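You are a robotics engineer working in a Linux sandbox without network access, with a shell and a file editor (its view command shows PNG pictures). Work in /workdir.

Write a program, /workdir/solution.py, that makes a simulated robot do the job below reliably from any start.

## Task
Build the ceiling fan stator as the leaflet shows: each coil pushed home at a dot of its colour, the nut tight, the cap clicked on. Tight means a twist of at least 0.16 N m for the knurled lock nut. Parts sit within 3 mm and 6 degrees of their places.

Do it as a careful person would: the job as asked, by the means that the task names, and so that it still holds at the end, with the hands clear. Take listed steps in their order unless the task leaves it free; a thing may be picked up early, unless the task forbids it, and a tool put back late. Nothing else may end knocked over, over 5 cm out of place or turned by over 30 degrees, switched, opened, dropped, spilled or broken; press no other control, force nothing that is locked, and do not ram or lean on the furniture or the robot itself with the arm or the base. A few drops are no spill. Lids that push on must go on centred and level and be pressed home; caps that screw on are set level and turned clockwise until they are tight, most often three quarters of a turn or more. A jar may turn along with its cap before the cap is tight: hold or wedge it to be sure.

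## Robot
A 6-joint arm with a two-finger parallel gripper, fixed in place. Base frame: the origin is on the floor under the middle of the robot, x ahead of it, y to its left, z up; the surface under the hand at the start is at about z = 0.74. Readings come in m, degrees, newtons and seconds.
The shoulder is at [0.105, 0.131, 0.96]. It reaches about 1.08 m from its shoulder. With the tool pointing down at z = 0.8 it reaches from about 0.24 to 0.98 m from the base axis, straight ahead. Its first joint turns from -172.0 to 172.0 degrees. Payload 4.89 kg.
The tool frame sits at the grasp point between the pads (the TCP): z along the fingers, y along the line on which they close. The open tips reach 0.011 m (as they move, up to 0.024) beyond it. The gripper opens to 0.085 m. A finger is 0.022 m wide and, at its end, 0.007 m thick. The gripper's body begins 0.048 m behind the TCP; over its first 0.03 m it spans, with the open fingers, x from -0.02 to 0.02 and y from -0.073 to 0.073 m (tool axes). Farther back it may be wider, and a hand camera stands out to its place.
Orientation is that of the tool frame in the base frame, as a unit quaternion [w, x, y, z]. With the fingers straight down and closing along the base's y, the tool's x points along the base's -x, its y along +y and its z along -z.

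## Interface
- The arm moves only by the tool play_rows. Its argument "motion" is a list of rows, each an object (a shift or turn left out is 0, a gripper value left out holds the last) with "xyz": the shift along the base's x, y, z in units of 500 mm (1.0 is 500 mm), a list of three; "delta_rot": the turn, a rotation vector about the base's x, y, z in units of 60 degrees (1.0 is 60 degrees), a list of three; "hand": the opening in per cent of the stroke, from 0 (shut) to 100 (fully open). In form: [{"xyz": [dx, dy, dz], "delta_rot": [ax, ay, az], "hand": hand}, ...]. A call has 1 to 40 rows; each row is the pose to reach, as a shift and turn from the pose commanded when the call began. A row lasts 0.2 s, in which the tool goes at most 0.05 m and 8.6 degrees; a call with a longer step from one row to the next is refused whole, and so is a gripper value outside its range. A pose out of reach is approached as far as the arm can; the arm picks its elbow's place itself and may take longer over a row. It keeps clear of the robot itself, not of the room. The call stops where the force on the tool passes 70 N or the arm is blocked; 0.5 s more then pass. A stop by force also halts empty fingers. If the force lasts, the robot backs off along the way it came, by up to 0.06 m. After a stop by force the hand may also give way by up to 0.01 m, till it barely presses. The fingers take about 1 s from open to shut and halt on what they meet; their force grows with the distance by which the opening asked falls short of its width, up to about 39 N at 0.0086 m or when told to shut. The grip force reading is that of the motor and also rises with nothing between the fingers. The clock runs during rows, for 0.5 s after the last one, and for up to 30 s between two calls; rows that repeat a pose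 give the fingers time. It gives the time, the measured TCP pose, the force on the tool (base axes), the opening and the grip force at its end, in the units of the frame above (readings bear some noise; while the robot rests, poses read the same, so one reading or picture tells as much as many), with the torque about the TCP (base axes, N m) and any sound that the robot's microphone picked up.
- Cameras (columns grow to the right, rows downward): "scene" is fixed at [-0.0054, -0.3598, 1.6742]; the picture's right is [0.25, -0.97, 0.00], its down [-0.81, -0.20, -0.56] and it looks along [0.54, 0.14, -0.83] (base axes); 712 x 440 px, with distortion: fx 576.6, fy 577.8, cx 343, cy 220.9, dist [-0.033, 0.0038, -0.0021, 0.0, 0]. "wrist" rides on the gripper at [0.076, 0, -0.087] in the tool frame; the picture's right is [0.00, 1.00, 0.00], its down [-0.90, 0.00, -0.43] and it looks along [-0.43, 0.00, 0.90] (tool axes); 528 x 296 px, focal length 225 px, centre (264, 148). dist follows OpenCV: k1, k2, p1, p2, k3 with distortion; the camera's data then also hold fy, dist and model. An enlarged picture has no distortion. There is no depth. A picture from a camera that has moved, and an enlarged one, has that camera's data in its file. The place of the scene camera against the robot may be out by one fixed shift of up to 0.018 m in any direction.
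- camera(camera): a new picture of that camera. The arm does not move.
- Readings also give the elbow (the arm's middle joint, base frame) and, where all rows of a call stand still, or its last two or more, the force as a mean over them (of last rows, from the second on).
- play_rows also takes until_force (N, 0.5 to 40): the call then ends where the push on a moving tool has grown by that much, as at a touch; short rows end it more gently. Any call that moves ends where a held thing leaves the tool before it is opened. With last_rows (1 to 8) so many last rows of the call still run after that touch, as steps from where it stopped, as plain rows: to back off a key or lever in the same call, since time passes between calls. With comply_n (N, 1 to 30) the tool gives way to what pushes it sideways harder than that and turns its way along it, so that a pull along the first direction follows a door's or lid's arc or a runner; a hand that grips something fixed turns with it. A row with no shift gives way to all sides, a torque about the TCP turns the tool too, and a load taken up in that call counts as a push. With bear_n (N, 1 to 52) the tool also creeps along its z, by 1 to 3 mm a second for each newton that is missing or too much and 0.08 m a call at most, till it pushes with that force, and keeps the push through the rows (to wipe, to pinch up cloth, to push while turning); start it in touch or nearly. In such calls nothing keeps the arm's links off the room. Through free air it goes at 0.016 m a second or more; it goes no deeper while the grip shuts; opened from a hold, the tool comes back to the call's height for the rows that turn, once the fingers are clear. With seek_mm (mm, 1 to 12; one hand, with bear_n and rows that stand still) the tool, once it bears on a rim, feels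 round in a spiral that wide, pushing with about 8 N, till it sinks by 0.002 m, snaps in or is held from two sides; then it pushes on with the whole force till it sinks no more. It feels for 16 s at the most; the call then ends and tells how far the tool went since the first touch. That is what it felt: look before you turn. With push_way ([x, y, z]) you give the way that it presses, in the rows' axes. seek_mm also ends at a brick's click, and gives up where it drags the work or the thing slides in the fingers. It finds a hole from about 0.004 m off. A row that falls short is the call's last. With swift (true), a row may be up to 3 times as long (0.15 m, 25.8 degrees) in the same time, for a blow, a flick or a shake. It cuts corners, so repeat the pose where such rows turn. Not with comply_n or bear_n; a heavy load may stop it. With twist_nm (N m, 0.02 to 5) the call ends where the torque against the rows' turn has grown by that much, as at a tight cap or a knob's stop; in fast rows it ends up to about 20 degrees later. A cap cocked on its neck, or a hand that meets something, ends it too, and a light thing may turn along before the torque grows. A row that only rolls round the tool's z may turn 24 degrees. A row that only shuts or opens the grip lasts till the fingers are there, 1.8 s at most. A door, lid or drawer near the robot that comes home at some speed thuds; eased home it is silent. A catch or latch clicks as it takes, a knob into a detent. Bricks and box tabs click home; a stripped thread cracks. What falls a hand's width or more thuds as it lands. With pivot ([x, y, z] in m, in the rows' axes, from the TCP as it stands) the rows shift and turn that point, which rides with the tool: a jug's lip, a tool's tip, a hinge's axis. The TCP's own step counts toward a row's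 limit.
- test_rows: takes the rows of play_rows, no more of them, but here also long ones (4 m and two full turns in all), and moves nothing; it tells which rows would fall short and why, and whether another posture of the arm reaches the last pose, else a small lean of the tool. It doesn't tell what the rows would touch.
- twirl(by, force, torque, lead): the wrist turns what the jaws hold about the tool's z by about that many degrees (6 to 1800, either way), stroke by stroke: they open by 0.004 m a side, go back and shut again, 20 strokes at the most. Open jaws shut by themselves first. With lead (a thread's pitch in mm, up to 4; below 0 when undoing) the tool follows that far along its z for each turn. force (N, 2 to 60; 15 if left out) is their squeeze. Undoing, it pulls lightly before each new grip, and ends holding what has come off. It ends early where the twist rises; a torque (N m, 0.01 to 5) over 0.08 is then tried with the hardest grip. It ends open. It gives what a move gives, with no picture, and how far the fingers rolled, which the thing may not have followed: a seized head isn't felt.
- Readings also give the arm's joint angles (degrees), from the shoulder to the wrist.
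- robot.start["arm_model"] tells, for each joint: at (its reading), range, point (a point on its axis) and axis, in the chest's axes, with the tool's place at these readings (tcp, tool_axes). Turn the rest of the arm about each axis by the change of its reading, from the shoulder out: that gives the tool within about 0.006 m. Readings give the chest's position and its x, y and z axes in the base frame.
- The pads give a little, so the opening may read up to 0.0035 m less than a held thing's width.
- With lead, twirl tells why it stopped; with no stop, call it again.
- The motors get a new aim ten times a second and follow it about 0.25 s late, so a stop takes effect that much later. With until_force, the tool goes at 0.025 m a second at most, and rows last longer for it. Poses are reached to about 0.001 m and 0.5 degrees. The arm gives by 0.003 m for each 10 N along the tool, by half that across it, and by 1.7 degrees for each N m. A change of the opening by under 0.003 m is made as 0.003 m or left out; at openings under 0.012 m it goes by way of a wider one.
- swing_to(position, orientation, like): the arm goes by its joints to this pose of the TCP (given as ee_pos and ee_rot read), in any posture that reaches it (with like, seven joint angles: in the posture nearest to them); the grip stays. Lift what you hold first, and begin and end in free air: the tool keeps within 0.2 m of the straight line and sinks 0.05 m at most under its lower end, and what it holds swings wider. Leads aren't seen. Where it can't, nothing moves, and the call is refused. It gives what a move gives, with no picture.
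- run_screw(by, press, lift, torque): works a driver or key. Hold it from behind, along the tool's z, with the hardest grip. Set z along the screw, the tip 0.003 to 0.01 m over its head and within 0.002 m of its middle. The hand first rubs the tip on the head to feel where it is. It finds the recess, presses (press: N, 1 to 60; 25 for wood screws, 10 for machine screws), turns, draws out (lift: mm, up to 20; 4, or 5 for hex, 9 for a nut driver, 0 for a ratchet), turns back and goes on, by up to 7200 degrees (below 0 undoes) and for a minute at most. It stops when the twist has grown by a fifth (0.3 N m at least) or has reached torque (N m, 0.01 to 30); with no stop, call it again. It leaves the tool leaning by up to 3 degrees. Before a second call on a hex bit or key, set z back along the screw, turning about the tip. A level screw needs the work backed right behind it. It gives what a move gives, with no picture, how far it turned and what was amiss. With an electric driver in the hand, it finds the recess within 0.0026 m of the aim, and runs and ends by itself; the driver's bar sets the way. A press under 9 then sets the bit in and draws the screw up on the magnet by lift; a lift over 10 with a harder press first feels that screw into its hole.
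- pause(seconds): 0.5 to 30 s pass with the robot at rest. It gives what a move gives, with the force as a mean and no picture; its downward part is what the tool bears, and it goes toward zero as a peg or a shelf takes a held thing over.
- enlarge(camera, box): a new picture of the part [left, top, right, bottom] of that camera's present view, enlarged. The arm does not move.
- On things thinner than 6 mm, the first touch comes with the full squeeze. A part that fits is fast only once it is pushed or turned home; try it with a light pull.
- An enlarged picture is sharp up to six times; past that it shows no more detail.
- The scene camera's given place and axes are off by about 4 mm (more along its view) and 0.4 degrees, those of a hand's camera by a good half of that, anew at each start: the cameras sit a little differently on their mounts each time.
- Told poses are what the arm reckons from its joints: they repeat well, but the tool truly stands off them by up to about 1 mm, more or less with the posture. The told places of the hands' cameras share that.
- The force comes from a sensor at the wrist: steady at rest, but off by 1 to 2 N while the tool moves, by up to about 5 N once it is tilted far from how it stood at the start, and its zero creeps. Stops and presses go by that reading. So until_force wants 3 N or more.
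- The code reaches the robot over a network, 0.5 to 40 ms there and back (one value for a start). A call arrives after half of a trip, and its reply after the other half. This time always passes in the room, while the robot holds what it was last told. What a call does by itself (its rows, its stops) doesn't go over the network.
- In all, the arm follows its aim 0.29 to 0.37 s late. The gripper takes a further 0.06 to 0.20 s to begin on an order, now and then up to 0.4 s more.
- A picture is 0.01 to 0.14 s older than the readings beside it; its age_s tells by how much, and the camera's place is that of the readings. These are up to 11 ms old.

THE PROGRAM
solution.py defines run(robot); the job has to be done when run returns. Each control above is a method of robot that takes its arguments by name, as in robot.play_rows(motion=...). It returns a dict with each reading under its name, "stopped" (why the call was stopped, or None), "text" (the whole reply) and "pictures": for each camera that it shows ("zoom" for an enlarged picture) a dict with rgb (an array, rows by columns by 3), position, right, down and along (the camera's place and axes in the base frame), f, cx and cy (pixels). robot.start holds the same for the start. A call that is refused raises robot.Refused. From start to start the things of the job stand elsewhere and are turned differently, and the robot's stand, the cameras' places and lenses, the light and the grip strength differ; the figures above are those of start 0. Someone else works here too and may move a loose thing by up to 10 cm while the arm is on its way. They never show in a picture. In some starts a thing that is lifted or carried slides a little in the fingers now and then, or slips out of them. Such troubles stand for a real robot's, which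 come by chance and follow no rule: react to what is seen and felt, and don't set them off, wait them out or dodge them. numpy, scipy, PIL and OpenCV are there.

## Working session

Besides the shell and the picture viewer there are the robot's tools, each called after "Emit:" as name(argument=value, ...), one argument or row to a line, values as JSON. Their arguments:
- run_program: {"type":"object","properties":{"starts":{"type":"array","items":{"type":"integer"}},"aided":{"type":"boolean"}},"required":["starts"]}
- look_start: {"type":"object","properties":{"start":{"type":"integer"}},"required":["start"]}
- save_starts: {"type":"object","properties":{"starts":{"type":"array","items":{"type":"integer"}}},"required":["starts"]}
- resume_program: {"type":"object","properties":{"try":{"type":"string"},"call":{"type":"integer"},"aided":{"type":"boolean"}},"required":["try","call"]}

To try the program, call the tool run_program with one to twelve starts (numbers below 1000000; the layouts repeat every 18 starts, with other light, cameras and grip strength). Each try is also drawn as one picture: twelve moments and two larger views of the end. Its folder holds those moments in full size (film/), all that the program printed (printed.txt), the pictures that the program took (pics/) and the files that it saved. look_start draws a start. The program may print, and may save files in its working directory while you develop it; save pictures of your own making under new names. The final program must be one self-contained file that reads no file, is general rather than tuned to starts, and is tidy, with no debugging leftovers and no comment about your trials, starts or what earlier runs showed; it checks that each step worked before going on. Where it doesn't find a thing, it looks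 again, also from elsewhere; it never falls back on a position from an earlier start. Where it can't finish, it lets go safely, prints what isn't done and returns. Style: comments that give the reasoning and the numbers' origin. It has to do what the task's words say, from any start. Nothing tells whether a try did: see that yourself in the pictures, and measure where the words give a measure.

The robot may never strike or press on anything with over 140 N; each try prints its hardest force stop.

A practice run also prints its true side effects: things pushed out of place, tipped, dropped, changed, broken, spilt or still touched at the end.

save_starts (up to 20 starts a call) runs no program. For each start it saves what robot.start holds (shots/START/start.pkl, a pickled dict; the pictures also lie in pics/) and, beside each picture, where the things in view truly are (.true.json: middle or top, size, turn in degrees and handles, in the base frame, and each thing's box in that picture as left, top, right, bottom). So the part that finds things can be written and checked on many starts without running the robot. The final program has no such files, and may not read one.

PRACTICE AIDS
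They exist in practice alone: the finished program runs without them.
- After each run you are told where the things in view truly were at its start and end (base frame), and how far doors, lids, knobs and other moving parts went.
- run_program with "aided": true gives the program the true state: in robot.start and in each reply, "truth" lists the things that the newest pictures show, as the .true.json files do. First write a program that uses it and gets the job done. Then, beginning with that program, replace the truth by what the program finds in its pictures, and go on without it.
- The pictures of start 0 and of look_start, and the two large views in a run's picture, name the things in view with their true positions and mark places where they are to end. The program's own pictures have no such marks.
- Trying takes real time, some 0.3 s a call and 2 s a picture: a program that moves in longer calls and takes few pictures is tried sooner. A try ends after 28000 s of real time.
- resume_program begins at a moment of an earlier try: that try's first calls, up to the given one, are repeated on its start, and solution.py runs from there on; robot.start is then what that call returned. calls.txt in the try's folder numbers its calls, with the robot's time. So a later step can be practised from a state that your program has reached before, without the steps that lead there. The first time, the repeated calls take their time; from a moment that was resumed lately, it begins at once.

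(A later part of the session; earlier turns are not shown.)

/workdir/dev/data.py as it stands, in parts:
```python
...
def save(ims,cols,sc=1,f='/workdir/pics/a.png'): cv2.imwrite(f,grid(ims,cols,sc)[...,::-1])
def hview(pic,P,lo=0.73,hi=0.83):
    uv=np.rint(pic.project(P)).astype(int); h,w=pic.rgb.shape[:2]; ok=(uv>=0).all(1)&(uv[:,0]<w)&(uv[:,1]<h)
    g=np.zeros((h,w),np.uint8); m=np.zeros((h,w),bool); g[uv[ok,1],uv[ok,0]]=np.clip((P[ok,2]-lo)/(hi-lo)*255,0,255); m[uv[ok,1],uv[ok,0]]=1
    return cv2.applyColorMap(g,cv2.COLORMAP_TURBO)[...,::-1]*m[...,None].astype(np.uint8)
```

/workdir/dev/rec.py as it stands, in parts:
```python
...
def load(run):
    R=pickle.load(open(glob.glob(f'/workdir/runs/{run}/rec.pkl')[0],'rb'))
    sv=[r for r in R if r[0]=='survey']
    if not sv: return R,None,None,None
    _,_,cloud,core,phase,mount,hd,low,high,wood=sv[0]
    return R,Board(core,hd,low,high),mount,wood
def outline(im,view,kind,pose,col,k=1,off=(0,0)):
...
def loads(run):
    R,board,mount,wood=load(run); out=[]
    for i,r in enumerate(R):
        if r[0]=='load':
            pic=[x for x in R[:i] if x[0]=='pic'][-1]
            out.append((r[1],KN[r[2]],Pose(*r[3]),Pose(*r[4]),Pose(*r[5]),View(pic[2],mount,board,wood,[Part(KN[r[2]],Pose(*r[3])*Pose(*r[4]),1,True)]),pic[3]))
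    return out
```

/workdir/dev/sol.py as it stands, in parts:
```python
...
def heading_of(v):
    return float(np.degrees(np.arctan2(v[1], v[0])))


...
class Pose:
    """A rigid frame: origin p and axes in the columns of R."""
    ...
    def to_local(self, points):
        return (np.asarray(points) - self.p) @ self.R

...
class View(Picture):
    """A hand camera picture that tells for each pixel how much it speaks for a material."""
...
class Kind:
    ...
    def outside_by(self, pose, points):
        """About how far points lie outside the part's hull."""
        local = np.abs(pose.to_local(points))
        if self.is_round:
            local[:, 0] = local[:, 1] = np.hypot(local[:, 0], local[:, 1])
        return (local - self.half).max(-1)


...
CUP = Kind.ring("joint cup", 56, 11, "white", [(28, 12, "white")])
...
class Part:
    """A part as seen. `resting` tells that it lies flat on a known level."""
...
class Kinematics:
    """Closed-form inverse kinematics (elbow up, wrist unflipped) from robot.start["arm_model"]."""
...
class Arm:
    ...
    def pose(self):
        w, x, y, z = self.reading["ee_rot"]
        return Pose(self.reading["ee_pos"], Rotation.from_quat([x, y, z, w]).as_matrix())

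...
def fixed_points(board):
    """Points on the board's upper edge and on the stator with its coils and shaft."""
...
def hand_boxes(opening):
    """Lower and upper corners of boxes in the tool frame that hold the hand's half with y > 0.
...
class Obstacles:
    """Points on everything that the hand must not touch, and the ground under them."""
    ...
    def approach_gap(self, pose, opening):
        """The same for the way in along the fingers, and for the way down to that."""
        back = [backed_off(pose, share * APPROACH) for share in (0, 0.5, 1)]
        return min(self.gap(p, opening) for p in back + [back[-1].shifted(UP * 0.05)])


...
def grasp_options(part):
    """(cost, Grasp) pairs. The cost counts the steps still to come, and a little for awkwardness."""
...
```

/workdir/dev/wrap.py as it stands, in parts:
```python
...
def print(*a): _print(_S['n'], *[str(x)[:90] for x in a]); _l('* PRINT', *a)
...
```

View /workdir/runs/016_start8/film.png

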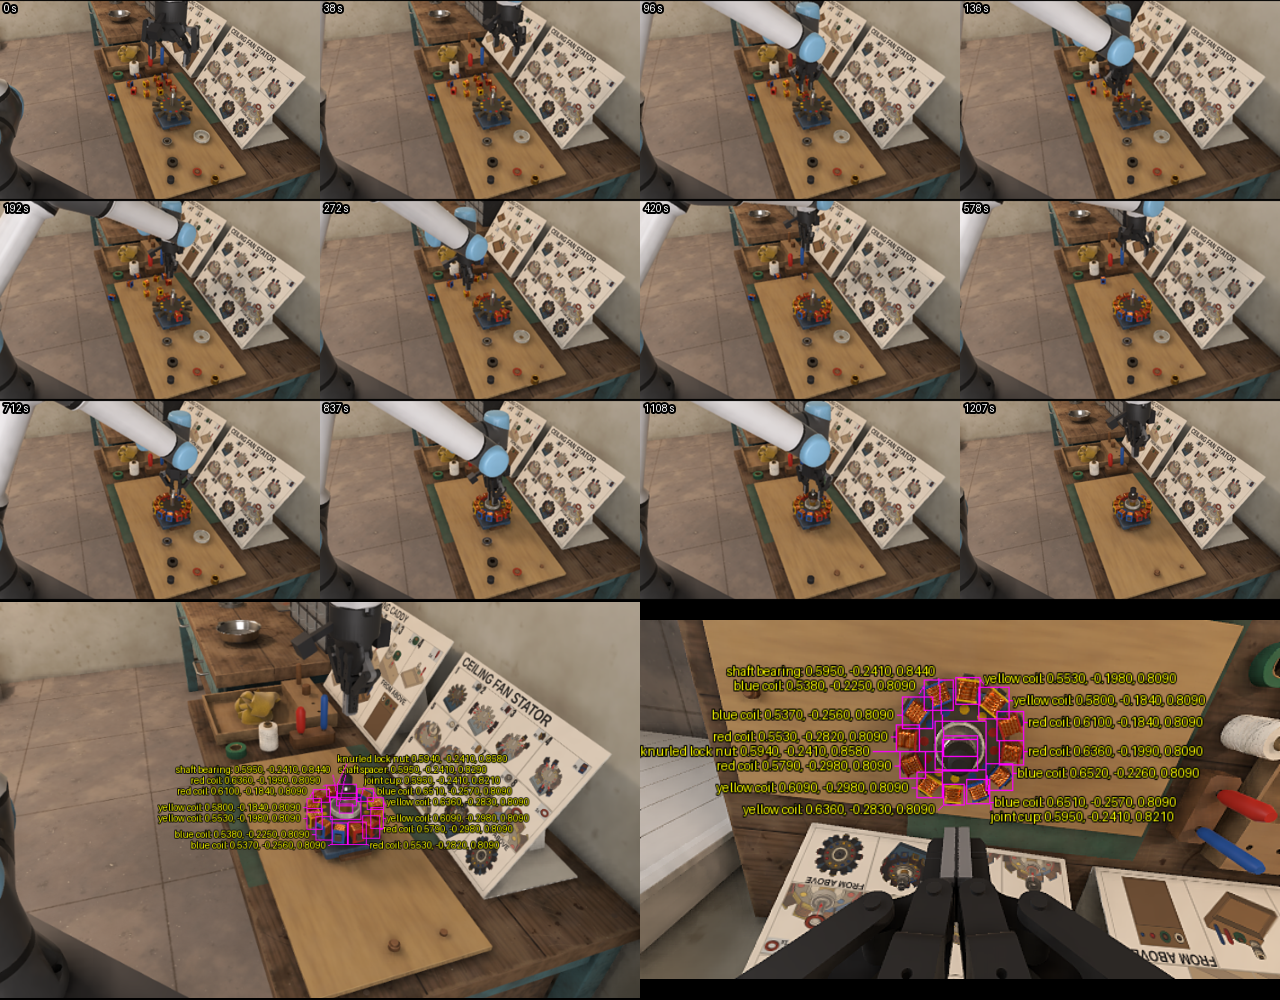

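```bash
cd /workdir && sed -n '/^#155 /,/^#199 /p' runs/016_start4/log.txt | cut -c1-150 | grep -v "play_ [34]  " | head -40; echo; sed -n '/^#397 /,/^#445 /p' runs/016_start9/log.txt | grep '^\*\|until' | cut -c1-190; grep -h '^\* pick' runs/016_start*/log.txt | grep False | cut -c1-100; grep -h MOUNTED runs/016_start*/log.txt | grep -v '0.0, 0.0'|tr '\n' ' '
```

```text
#157 enlarge
* load yellow coil -0.8 [([-0.9, 0.1, 0.2], 1)]
#159 258.0 play_ 9 {'until_force': 5} [0.5726, -0.3009, 0.8272] [0.7, -0.9, -4.4] 0.05 0.022 37.8 ['stopped in row 6: the force on the tool changed by
#163 263.3 play_ 9 {'until_force': 5} [0.572, -0.3005, 0.8263] [-0.5, 0.5, 0.0] 0.04 0.022 37.6 ['stopped in row 5: the force on the tool changed by a
#167 268.7 play_ 9 {'until_force': 5} [0.5734, -0.3001, 0.8273] [-0.9, 0.0, -0.7] 0.03 0.022 37.7 ['stopped in row 5: the force on the tool changed by
#171 274.0 play_ 9 {'until_force': 5} [0.5711, -0.3, 0.827] [1.5, 1.0, -1.1] 0.06 0.022 37.5 ['stopped in row 5: the force on the tool changed by as m
#175 279.4 play_ 9 {'until_force': 5} [0.5733, -0.3011, 0.8276] [-0.6, -0.9, -3.0] 0.01 0.022 38.1 ['stopped in row 5: the force on the tool changed b
#179 284.6 play_ 9 {'until_force': 5} [0.5708, -0.3002, 0.8259] [1.4, 2.0, -0.2] 0.03 0.022 38.0 ['stopped in row 4: the force on the tool changed by 
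#183 289.9 play_ 9 {'until_force': 5} [0.5731, -0.3007, 0.8269] [-1.1, -0.5, -0.9] 0.03 0.022 38.2 ['stopped in row 5: the force on the tool changed b
#187 295.2 play_ 9 {'until_force': 5} [0.5708, -0.3002, 0.8281] [1.1, 1.6, -0.6] 0.04 0.022 37.9 ['stopped in row 5: the force on the tool changed by 
#191 300.3 play_ 9 {'until_force': 5} [0.5714, -0.2988, 0.8296] [-1.2, 0.5, -0.5] 0.03 0.022 37.9 ['stopped in row 4: the force on the tool changed by
#195 305.4 play_ 9 {'until_force': 5} [0.5716, -0.2985, 0.8242] [-1.4, 0.9, -0.6] 0.02 0.022 37.5 ['stopped in row 4: the force on the tool changed by
* PRINT again: the coil does not go onto its tooth
* set_down [0.548, -0.252, 0.784] 0.0s

* examine blue coil [0.754, 0.103, 0.754] tilt 0 yaw 58 q 0.50 rest 1 -> blue coil [0.754, 0.103, 0.754] tilt 0 yaw 58 q 0.63 rest 1 [('blue coil', [1.0, -1.1, 0.1], 59.0, 0)] 2.1s
* pick blue coil final False tilt 10 w 22.0 open 28.0 gap 1.9 then 10 roll -153
#402 635.5 play_ 7 {'until_force': 5} [0.7581, 0.1004, 0.7774] [-0.4, -0.7, 0.3] -0.04 0.0279 0.1 ['stopped in row 7: the force on the tool changed by as much as was asked; the commanded pos
* PRINT again: a finger met something on its way down
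* examine blue coil [0.754, 0.103, 0.754] tilt 0 yaw 58 q 0.63 rest 1 -> blue coil [0.754, 0.103, 0.754] tilt 0 yaw 58 q 0.62 rest 1 [('blue coil', [0.8, -1.3, 0.1], 59.0, 0)] 2.1s
* pick blue coil final False tilt -30 w 22.0 open 28.0 gap 1.1 then -30 roll 22
#421 666.4 play_ 7 {'until_force': 5} [0.766, 0.0962, 0.778] [-0.6, -0.7, -0.1] -0.11 0.0276 0.2 ['stopped in row 7: the force on the tool changed by as much as was asked; the commanded pose
* PRINT again: a finger met something on its way down
* examine blue coil [0.754, 0.103, 0.754] tilt 0 yaw 58 q 0.62 rest 1 -> blue coil [0.754, 0.103, 0.754] tilt 0 yaw 59 q 0.62 rest 1 [('blue coil', [0.9, -1.2, 0.1], 59.0, 0)] 1.9s
* pick blue coil final False tilt -38 w 22.0 open 34.0 gap 0.4 then -38 roll -44
#439 693.9 play_ 7 {'until_force': 5} [0.7609, 0.1147, 0.7717] [-0.6, -0.7, 1.9] 0.04 0.0335 0.0 
* set_down [0.78, 0.046, 0.784] 0.0s
#445 704.9 play_ 9 {'until_force': 3.5} [0.7802, 0.0464, 0.7842] [-0.9, -0.9, 1.4] -0.05 0.022 28.5 ['stopped in row 9: the force on the tool changed by as much as was asked; the commanded p
* pick blue coil final False tilt -45 w 22.0 open 28.0 gap 1.4 then -45 roll -52
* pick blue coil final False tilt 10 w 22.0 open 34.0 gap -1.5 then 10 roll -57
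* pick blue coil final False tilt 33 w 22.0 open 34.0 gap 3.7 then -57 roll 20
* pick blue coil final False tilt 33 w 22.0 open 34.0 gap 3.4 then -56 roll -160
* pick blue coil final False tilt 33 w 22.0 open 34.0 gap 3.7 then -57 roll -105
* pick red coil final False tilt -0 w 22.0 open 34.0 gap 7.8 then -0 roll -7
* pick yellow coil final False tilt -0 w 22.0 open 34.0 gap 6.3 then 0 roll -73
* pick yellow coil final False tilt 33 w 22.0 open 34.0 gap 0.1 then -57 roll -66
* pick blue coil final False tilt -0 w 22.0 open 34.0 gap 8.9 then 0 roll 23
* pick blue coil final False tilt 10 w 22.0 open 34.0 gap 5.4 then 10 roll -20
* pick blue coil final False tilt -0 w 22.0 open 34.0 gap 7.6 then 0 roll -45
* pick blue coil final False tilt 33 w 22.0 open 34.0 gap 2.2 then -57 roll -124
* pick blue coil final False tilt 33 w 22.0 open 28.0 gap 2.1 then -57 roll -69
* pick joint cup final False tilt -30 w 56.0 open 68.0 gap 4.3 then -30 roll 18
* pick red coil final False tilt 10 w 22.0 open 34.0 gap -0.0 then 10 roll -102
* pick blue coil final False tilt -0 w 22.0 open 34.0 gap 8.9 then -0 roll 32
* pick blue coil final False tilt 10 w 22.0 open 34.0 gap -1.5 then 10 roll -59
* pick blue coil final False tilt 10 w 22.0 open 28.0 gap 1.9 then 10 roll -153
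* pick blue coil final False tilt -30 w 22.0 open 28.0 gap 1.1 then -30 roll 22
* pick blue coil final False tilt -38 w 22.0 open 34.0 gap 0.4 then -38 roll -44
* MOUNTED 3 [0.0, 0.7] * MOUNTED 4 [0.0, 0.7] * MOUNTED 5 [0.0, 0.7] * MOUNTED 10 [0.0, 0.7] * MOUNTED 11 [0.0, 0.7] * MOUNTED 9 [0.0, 0.7] * MOUNTED 4 [0.0, 0.7] * MOUNTED 5 [0.0, 0.7] 
```

```bash
cd /workdir && sed -n '/^#140 /,/^#159 /p' runs/016_start4/log.txt | cut -c1-190; cat > /tmp/a.py <<'E'
import sys; sys.path.insert(0,'/workdir/dev')
from rec import *
ims=[]
L=[l for l in loads('016_start4') if 148<l[0]<165]
for n,kind,tool,exp,fit,view,truth in L:
    im=view.rgb.copy(); outline(im,view,kind,tool*exp,(0,255,0)); ims.append(im[:,64:464]); print(n)
R,board,mount,wood=load('016_start9')
i=[i for i,r in enumerate(R) if r[0]=='examine' and 395<r[1]<402][0]; r=R[i]
pics=[x for x in R[:i] if x[0]=='pic'][-3:]
v=[View(p[2],mount,board,wood,[]) for p in pics]
ims=ims[:3]+[v[0].rgb[:,64:464],hview(v[0],r[5],.74,.78)[:,64:464],v[2].rgb[:,64:464]]
save(ims,3)
E
python3 /tmp/a.py
```

```text
#140 enlarge
#141 230.1 play_ 5  [0.7344, -0.4132, 0.932] [-0.4, 0.1, -0.2] 0.05 0.0853 0.1 
#142 enlarge
* examine yellow coil [0.718, -0.273, 0.766] tilt 0 yaw 46 q 0.73 rest 1 -> yellow coil [0.718, -0.274, 0.766] tilt 0 yaw 45 q 0.64 rest 1 [('yellow coil', [-0.4, -1.6, -0.0], -135.0, 0)] 1.
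* pick yellow coil final True tilt 0 w 22.0 open 34.0 gap 11.9 then -0 roll -79
#143 233.3 play_ 8  [0.7173, -0.2736, 0.9256] [-0.8, -0.3, -0.4] 0.03 0.0339 0.1 
#144 235.1 play_ 6  [0.7171, -0.2731, 0.8186] [-0.8, -0.1, -0.1] 0.03 0.0339 0.0 
#145 237.2 play_ 7 {'until_force': 5} [0.7171, -0.2735, 0.7842] [-0.7, 0.0, 0.1] 0.04 0.0339 0.2 
#146 238.7 play_ 1  [0.7171, -0.2735, 0.7842] [-0.7, 0.1, 0.3] 0.03 0.022 38.2 
#147 enlarge
* load yellow coil -0.6 [([-1.0, -0.4, -0.0], 0)]
#148 240.2 play_ 4  [0.7172, -0.2735, 0.8192] [-0.6, -0.1, -0.7] 0.02 0.022 37.7 
#149 241.6 play_ 3  [0.7173, -0.2735, 0.8271] [-0.4, 0.3, -1.0] 0.01 0.022 38.0 
#150 248.4 play_ 31  [0.5666, -0.281, 0.827] [-0.7, -0.2, -0.1] 0.02 0.022 37.6 
#151 249.7 play_ 3  [0.5667, -0.281, 0.827] [-0.5, 0.0, -0.1] 0.02 0.022 38.2 
#152 enlarge
* load yellow coil -1.0 [([-1.0, -0.0, -0.2], 0)]
#153 251.0 play_ 3  [0.5697, -0.2959, 0.827] [-0.9, 0.1, -0.6] 0.03 0.022 37.8 
#154 252.6 play_ 9 {'until_force': 5} [0.5722, -0.3006, 0.8267] [-0.5, 0.7, -0.1] 0.04 0.022 37.9 ['stopped in row 5: the force on the tool changed by as much as was asked; the commanded pos
#155 253.8 play_ 3  [0.57, -0.2965, 0.8276] [-0.3, -0.5, -0.5] 0.01 0.022 37.6 
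#156 255.1 play_ 3  [0.5708, -0.2961, 0.8274] [-0.6, 0.0, -0.7] 0.02 0.022 38.2 
#157 enlarge
* load yellow coil -0.8 [([-0.9, 0.1, 0.2], 1)]
#158 256.4 play_ 3  [0.5709, -0.2963, 0.8285] [-0.9, 0.2, -0.9] 0.02 0.022 37.5 
#159 258.0 play_ 9 {'until_force': 5} [0.5726, -0.3009, 0.8272] [0.7, -0.9, -4.4] 0.05 0.022 37.8 ['stopped in row 6: the force on the tool changed by as much as was asked; the commanded pos
152
157
```

View /workdir/pics/a.png

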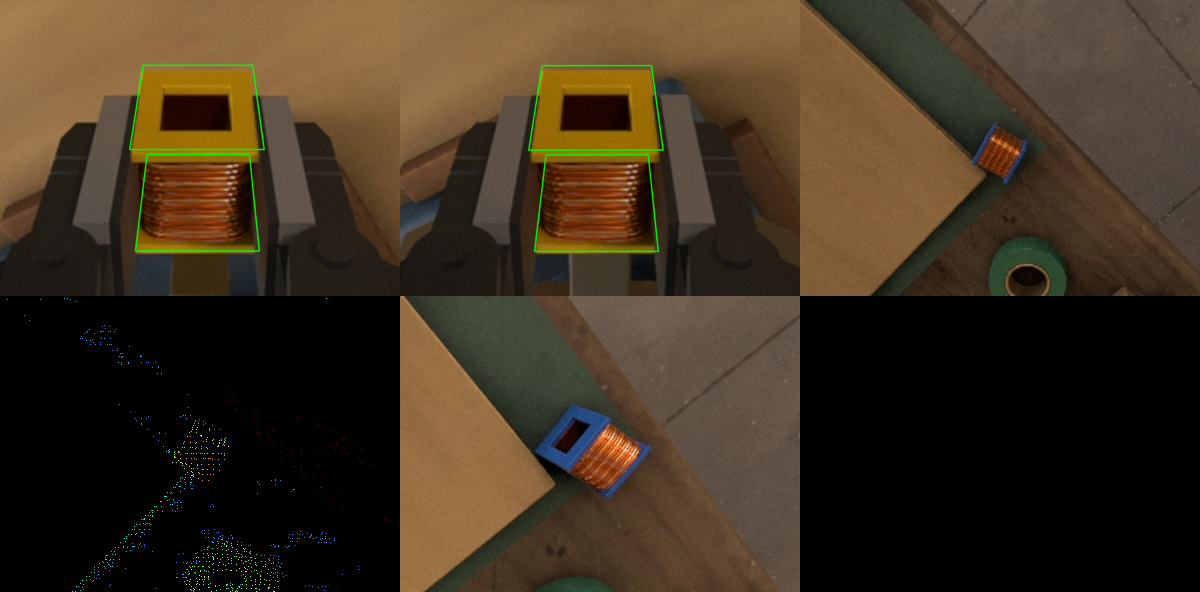

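```bash
cd /workdir && cat > /tmp/a.py <<'E'
import sys; sys.path.insert(0,'/workdir/dev')
from rec import *
ims=[]
R,board,mount,wood=load('016_start8')
i=[i for i,r in enumerate(R) if r[0]=='examine' and r[2]=='joint cup'][0]; r=R[i]
pics=[x for x in R[:i] if x[0]=='pic'][-3:]
v=[View(p[2],mount,board,wood,[]) for p in pics]
P=Pose(*r[4][:2]); c=r[5]; o=CUP.outside_by(P,c); near=c[(o>.011)&(np.linalg.norm((c-P.p)[:,:2],axis=1)<.045)]
print(r[4][2:],len(near)); print(np.round((near-P.p)*1000)[:30].tolist())
ims=[v[0].rgb,hview(v[0],r[5],.74,.82)]
save(ims,2)
E
python3 /tmp/a.py
```

```text
(0.8291530609130859, True) 0
[]
```

View /workdir/pics/a.png

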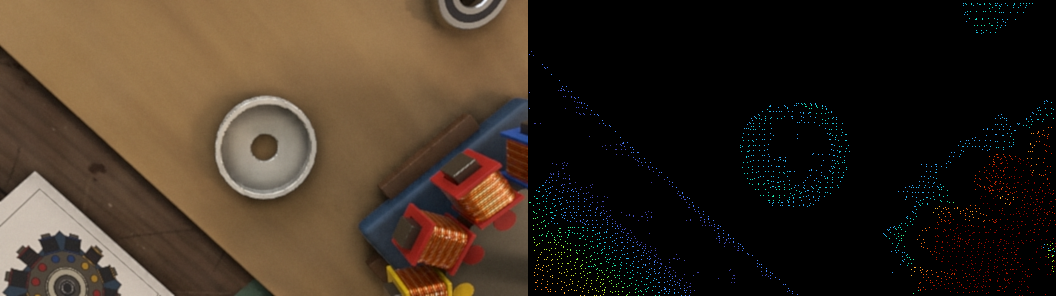

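```bash
cd /workdir && cat >> /tmp/a.py <<'E'
kin=Kinematics(pickle.load(open('shots/8/start.pkl','rb')))
part=Part(CUP,P,1,True); ob=Obstacles(np.vstack([fixed_points(board),c[o>.011]]),board,kin)
for cost,g in grasp_options(part):
    if cost<.01:
        local=g.pose.to_local(ob.points); local[:,1]=abs(local[:,1]); low,high=hand_boxes(g.opening)
        G=np.maximum(low-local[:,None],local[:,None]-high).max(-1); k=np.unravel_index(np.argsort(G.ravel())[2],G.shape)
        print('%4.0f'%heading_of(g.pose.R[:,0]),'gap %.1f'%(1000*ob.approach_gap(g.pose,g.opening)),'box',k[1],'%.1f'%(G[k]*1000),np.round(board.frame.to_local(ob.points[k[0]])*1000))
E
python3 /tmp/a.py
```

```text
(0.8291530609130859, True) 0
[]
  90 gap 10.0 box 6 15.1 [-25.  -8.  75.]
 105 gap 10.0 box 6 19.2 [-44.  11.  71.]
 120 gap 6.3 box 3 6.3 [-45. -54.  58.]
 135 gap -1.9 box 2 -1.9 [-61. -44.  48.]
 150 gap -3.8 box 3 -3.8 [-67. -28.  71.]
 165 gap -3.5 box 3 -3.5 [-61. -40.  65.]
 180 gap -2.7 box 3 -2.7 [-67. -28.  71.]
-165 gap 1.9 box 3 1.9 [-70. -10.  70.]
-150 gap 10.0 box 3 11.6 [-75.   6.  59.]
-135 gap 10.0 box 0 22.3 [-102. -126.   -0.]
-120 gap 10.0 box 0 18.1 [-138. -126.   -0.]
-105 gap 10.0 box 0 17.4 [-126. -126.   -0.]
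 -90 gap 10.0 box 0 20.1 [-110. -126.   -0.]
 -75 gap 10.0 box 3 20.5 [-42. -61.  65.]
 -60 gap -1000.0 box 3 6.3 [-45. -54.  58.]
 -45 gap -1000.0 box 2 -1.9 [-61. -44.  48.]
 -30 gap -3.8 box 3 -3.8 [-67. -28.  71.]
 -15 gap -3.5 box 3 -3.5 [-61. -40.  65.]
  -0 gap -2.7 box 3 -2.7 [-67. -28.  71.]
  15 gap 1.9 box 3 1.9 [-70. -10.  70.]
  30 gap 10.0 box 3 11.6 [-75.   6.  59.]
  45 gap 10.0 box 6 19.0 [-19. -24.  71.]
  60 gap 10.0 box 6 15.4 [-25.  -8.  75.]
  75 gap 10.0 box 6 15.7 [-33.  -9.  74.]
```

```bash
cd /workdir && for s in 8 1 4 7 9; do sed -n '/^\* survey/,/^#/p' runs/016_start$s/log.txt | head -40 | grep -v 'coil.*q 0.[3-9]' | grep '^   ' | sed 's/tilt //; s/yaw.*q/q/; s/ rest.*//' | tr '\n' ';' | tr -s ' '; echo; done; grep -h 'examine.*-> None' runs/016_start*/log.txt | cut -c1-100 | head -20
```

```text
 bearing [0.468, -0.279, 0.758] 0 q 0.64; cap [0.333, -0.354, 0.761] 0 q 0.52; joint cup [0.546, -0.377, 0.758] 0 q 0.70; joint cup [0.542, -0.36, 0.78] 90 q 0.34; joint cup [0.819, 0.058, 0.768] 90 q 0.14; nut [0.395, -0.332, 0.758] 0 q 0.36; nut [0.855, -0.311, 0.758] 63 q 0.20; spacer [0.389, -0.47, 0.762] 0 q 0.66; washer [0.393, -0.414, 0.763] 0 q 0.85; washer [0.786, -0.13, 0.776] 90 q 0.23;
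 bearing [0.471, -0.311, 0.758] 0 q 0.68; cap [0.309, -0.362, 0.761] 0 q 0.55; joint cup [0.484, -0.485, 0.758] 0 q 0.77; nut [0.404, -0.276, 0.758] 0 q 0.38; red coil [0.901, 0.011, 0.756] 67 q 0.12; spacer [0.451, -0.377, 0.762] 0 q 0.62; washer [0.392, -0.414, 0.763] 0 q 0.84; washer [0.786, -0.13, 0.776] 90 q 0.20; bearing [0.662, -0.489, 0.758] 76 q 0.27; cap [0.309, -0.362, 0.761] 0 q 0.55; nut [0.404, -0.276, 0.758] 0 q 0.38; red coil [0.901, 0.011, 0.756] 67 q 0.12; washer [0.392, -0.414, 0.763] 0 q 0.84; washer [0.786, -0.13, 0.776] 90 q 0.20; bearing [0.403, -0.276, 0.758] 0 q 0.41; bearing [0.578, -0.232, 0.821] 0 q 0.15; cap [0.309, -0.362, 0.761] 0 q 0.55; red coil [0.901, 0.011, 0.756] 67 q 0.12; washer [0.392, -0.414, 0.763] 0 q 0.84; washer [0.786, -0.13, 0.776] 90 q 0.20;
 bearing [0.468, -0.411, 0.757] 0 q 0.57; cap [0.308, -0.513, 0.763] 16 q 0.57; joint cup [0.521, -0.514, 0.757] 0 q 0.78; joint cup [0.817, -0.085, 0.768] 90 q 0.15; joint cup [0.561, -0.711, 0.762] 41 q 0.13; nut [0.41, -0.46, 0.77] 63 q 0.32; spacer [0.437, -0.591, 0.762] 0 q 0.43; washer [0.393, -0.555, 0.753] 0 q 0.89; washer [0.786, -0.274, 0.776] 90 q 0.25;
 bearing [0.587, -0.439, 0.758] 0 q 0.60; cap [0.444, -0.438, 0.761] 0 q 0.37; joint cup [0.664, -0.479, 0.758] 0 q 0.74; joint cup [0.658, -0.464, 0.78] 90 q 0.27; joint cup [0.672, -0.672, 0.76] 34 q 0.13; nut [0.541, -0.384, 0.758] 0 q 0.36; spacer [0.609, -0.518, 0.762] 0 q 0.63; washer [0.498, -0.52, 0.763] 0 q 0.85; cap [0.444, -0.438, 0.761] 0 q 0.37; joint cup [0.658, -0.464, 0.78] 90 q 0.27; joint cup [0.672, -0.672, 0.76] 34 q 0.13; nut [0.541, -0.384, 0.758] 0 q 0.36; washer [0.498, -0.52, 0.763] 0 q 0.85; bearing [0.684, -0.338, 0.821] 0 q 0.14; cap [0.444, -0.438, 0.761] 0 q 0.37; joint cup [0.658, -0.464, 0.78] 90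 q 0.27; joint cup [0.672, -0.672, 0.76] 34 q 0.13; nut [0.541, -0.384, 0.758] 0 q 0.36; washer [0.498, -0.52, 0.763] 0 q 0.85;
 bearing [0.597, -0.447, 0.758] 0 q 0.44; cap [0.381, -0.358, 0.761] 0 q 0.47; joint cup [0.515, -0.509, 0.758] 0 q 0.62; joint cup [0.896, 0.058, 0.765] 48 q 0.37; joint cup [1.041, -0.132, 0.767] 57 q 0.13; nut [0.456, -0.301, 0.758] 0 q 0.35; spacer [0.605, -0.365, 0.762] 0 q 0.56; washer [0.464, -0.414, 0.763] 0 q 0.85; bearing [0.815, -0.449, 0.758] 76 q 0.28; bearing [0.978, -0.261, 0.758] 90 q 0.19; cap [0.381, -0.358, 0.761] 0 q 0.47; joint cup [0.896, 0.058, 0.765] 48 q 0.37; joint cup [1.041, -0.132, 0.767] 57 q 0.13; nut [0.456, -0.301, 0.758] 0 q 0.35; washer [0.464, -0.414, 0.763] 0 q 0.85; bearing [0.65, -0.233, 0.821] 0 q 0.26; cap [0.381, -0.358, 0.761] 0 q 0.47; joint cup [0.896, 0.058, 0.765] 48 q 0.37; joint cup [1.041, -0.132, 0.767] 57 q 0.13; nut [0.456, -0.301, 0.758] 0 q 0.35; washer [0.464, -0.414, 0.763] 0 q 0.85;
* examine bearing [0.662, -0.489, 0.758] tilt 76 yaw 119 q 0.27 rest 0 -> None None 0.7s
* examine bearing [0.403, -0.276, 0.758] tilt 0 yaw -0 q 0.41 rest 1 -> None None 1.0s
* examine bearing [0.578, -0.232, 0.821] tilt 0 yaw 123 q 0.15 rest 1 -> None None 0.7s
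* examine blue coil [0.706, -0.13, 0.766] tilt 0 yaw 40 q 0.39 rest 1 -> None None 3.7s
* examine bearing [0.684, -0.338, 0.821] tilt 0 yaw 140 q 0.14 rest 1 -> None None 0.7s
* examine bearing [0.815, -0.449, 0.758] tilt 76 yaw 143 q 0.28 rest 0 -> None None 0.9s
* examine bearing [0.978, -0.261, 0.758] tilt 90 yaw 173 q 0.19 rest 1 -> None None 0.6s
* examine bearing [0.65, -0.233, 0.821] tilt 0 yaw 153 q 0.26 rest 1 -> None None 0.8s
```

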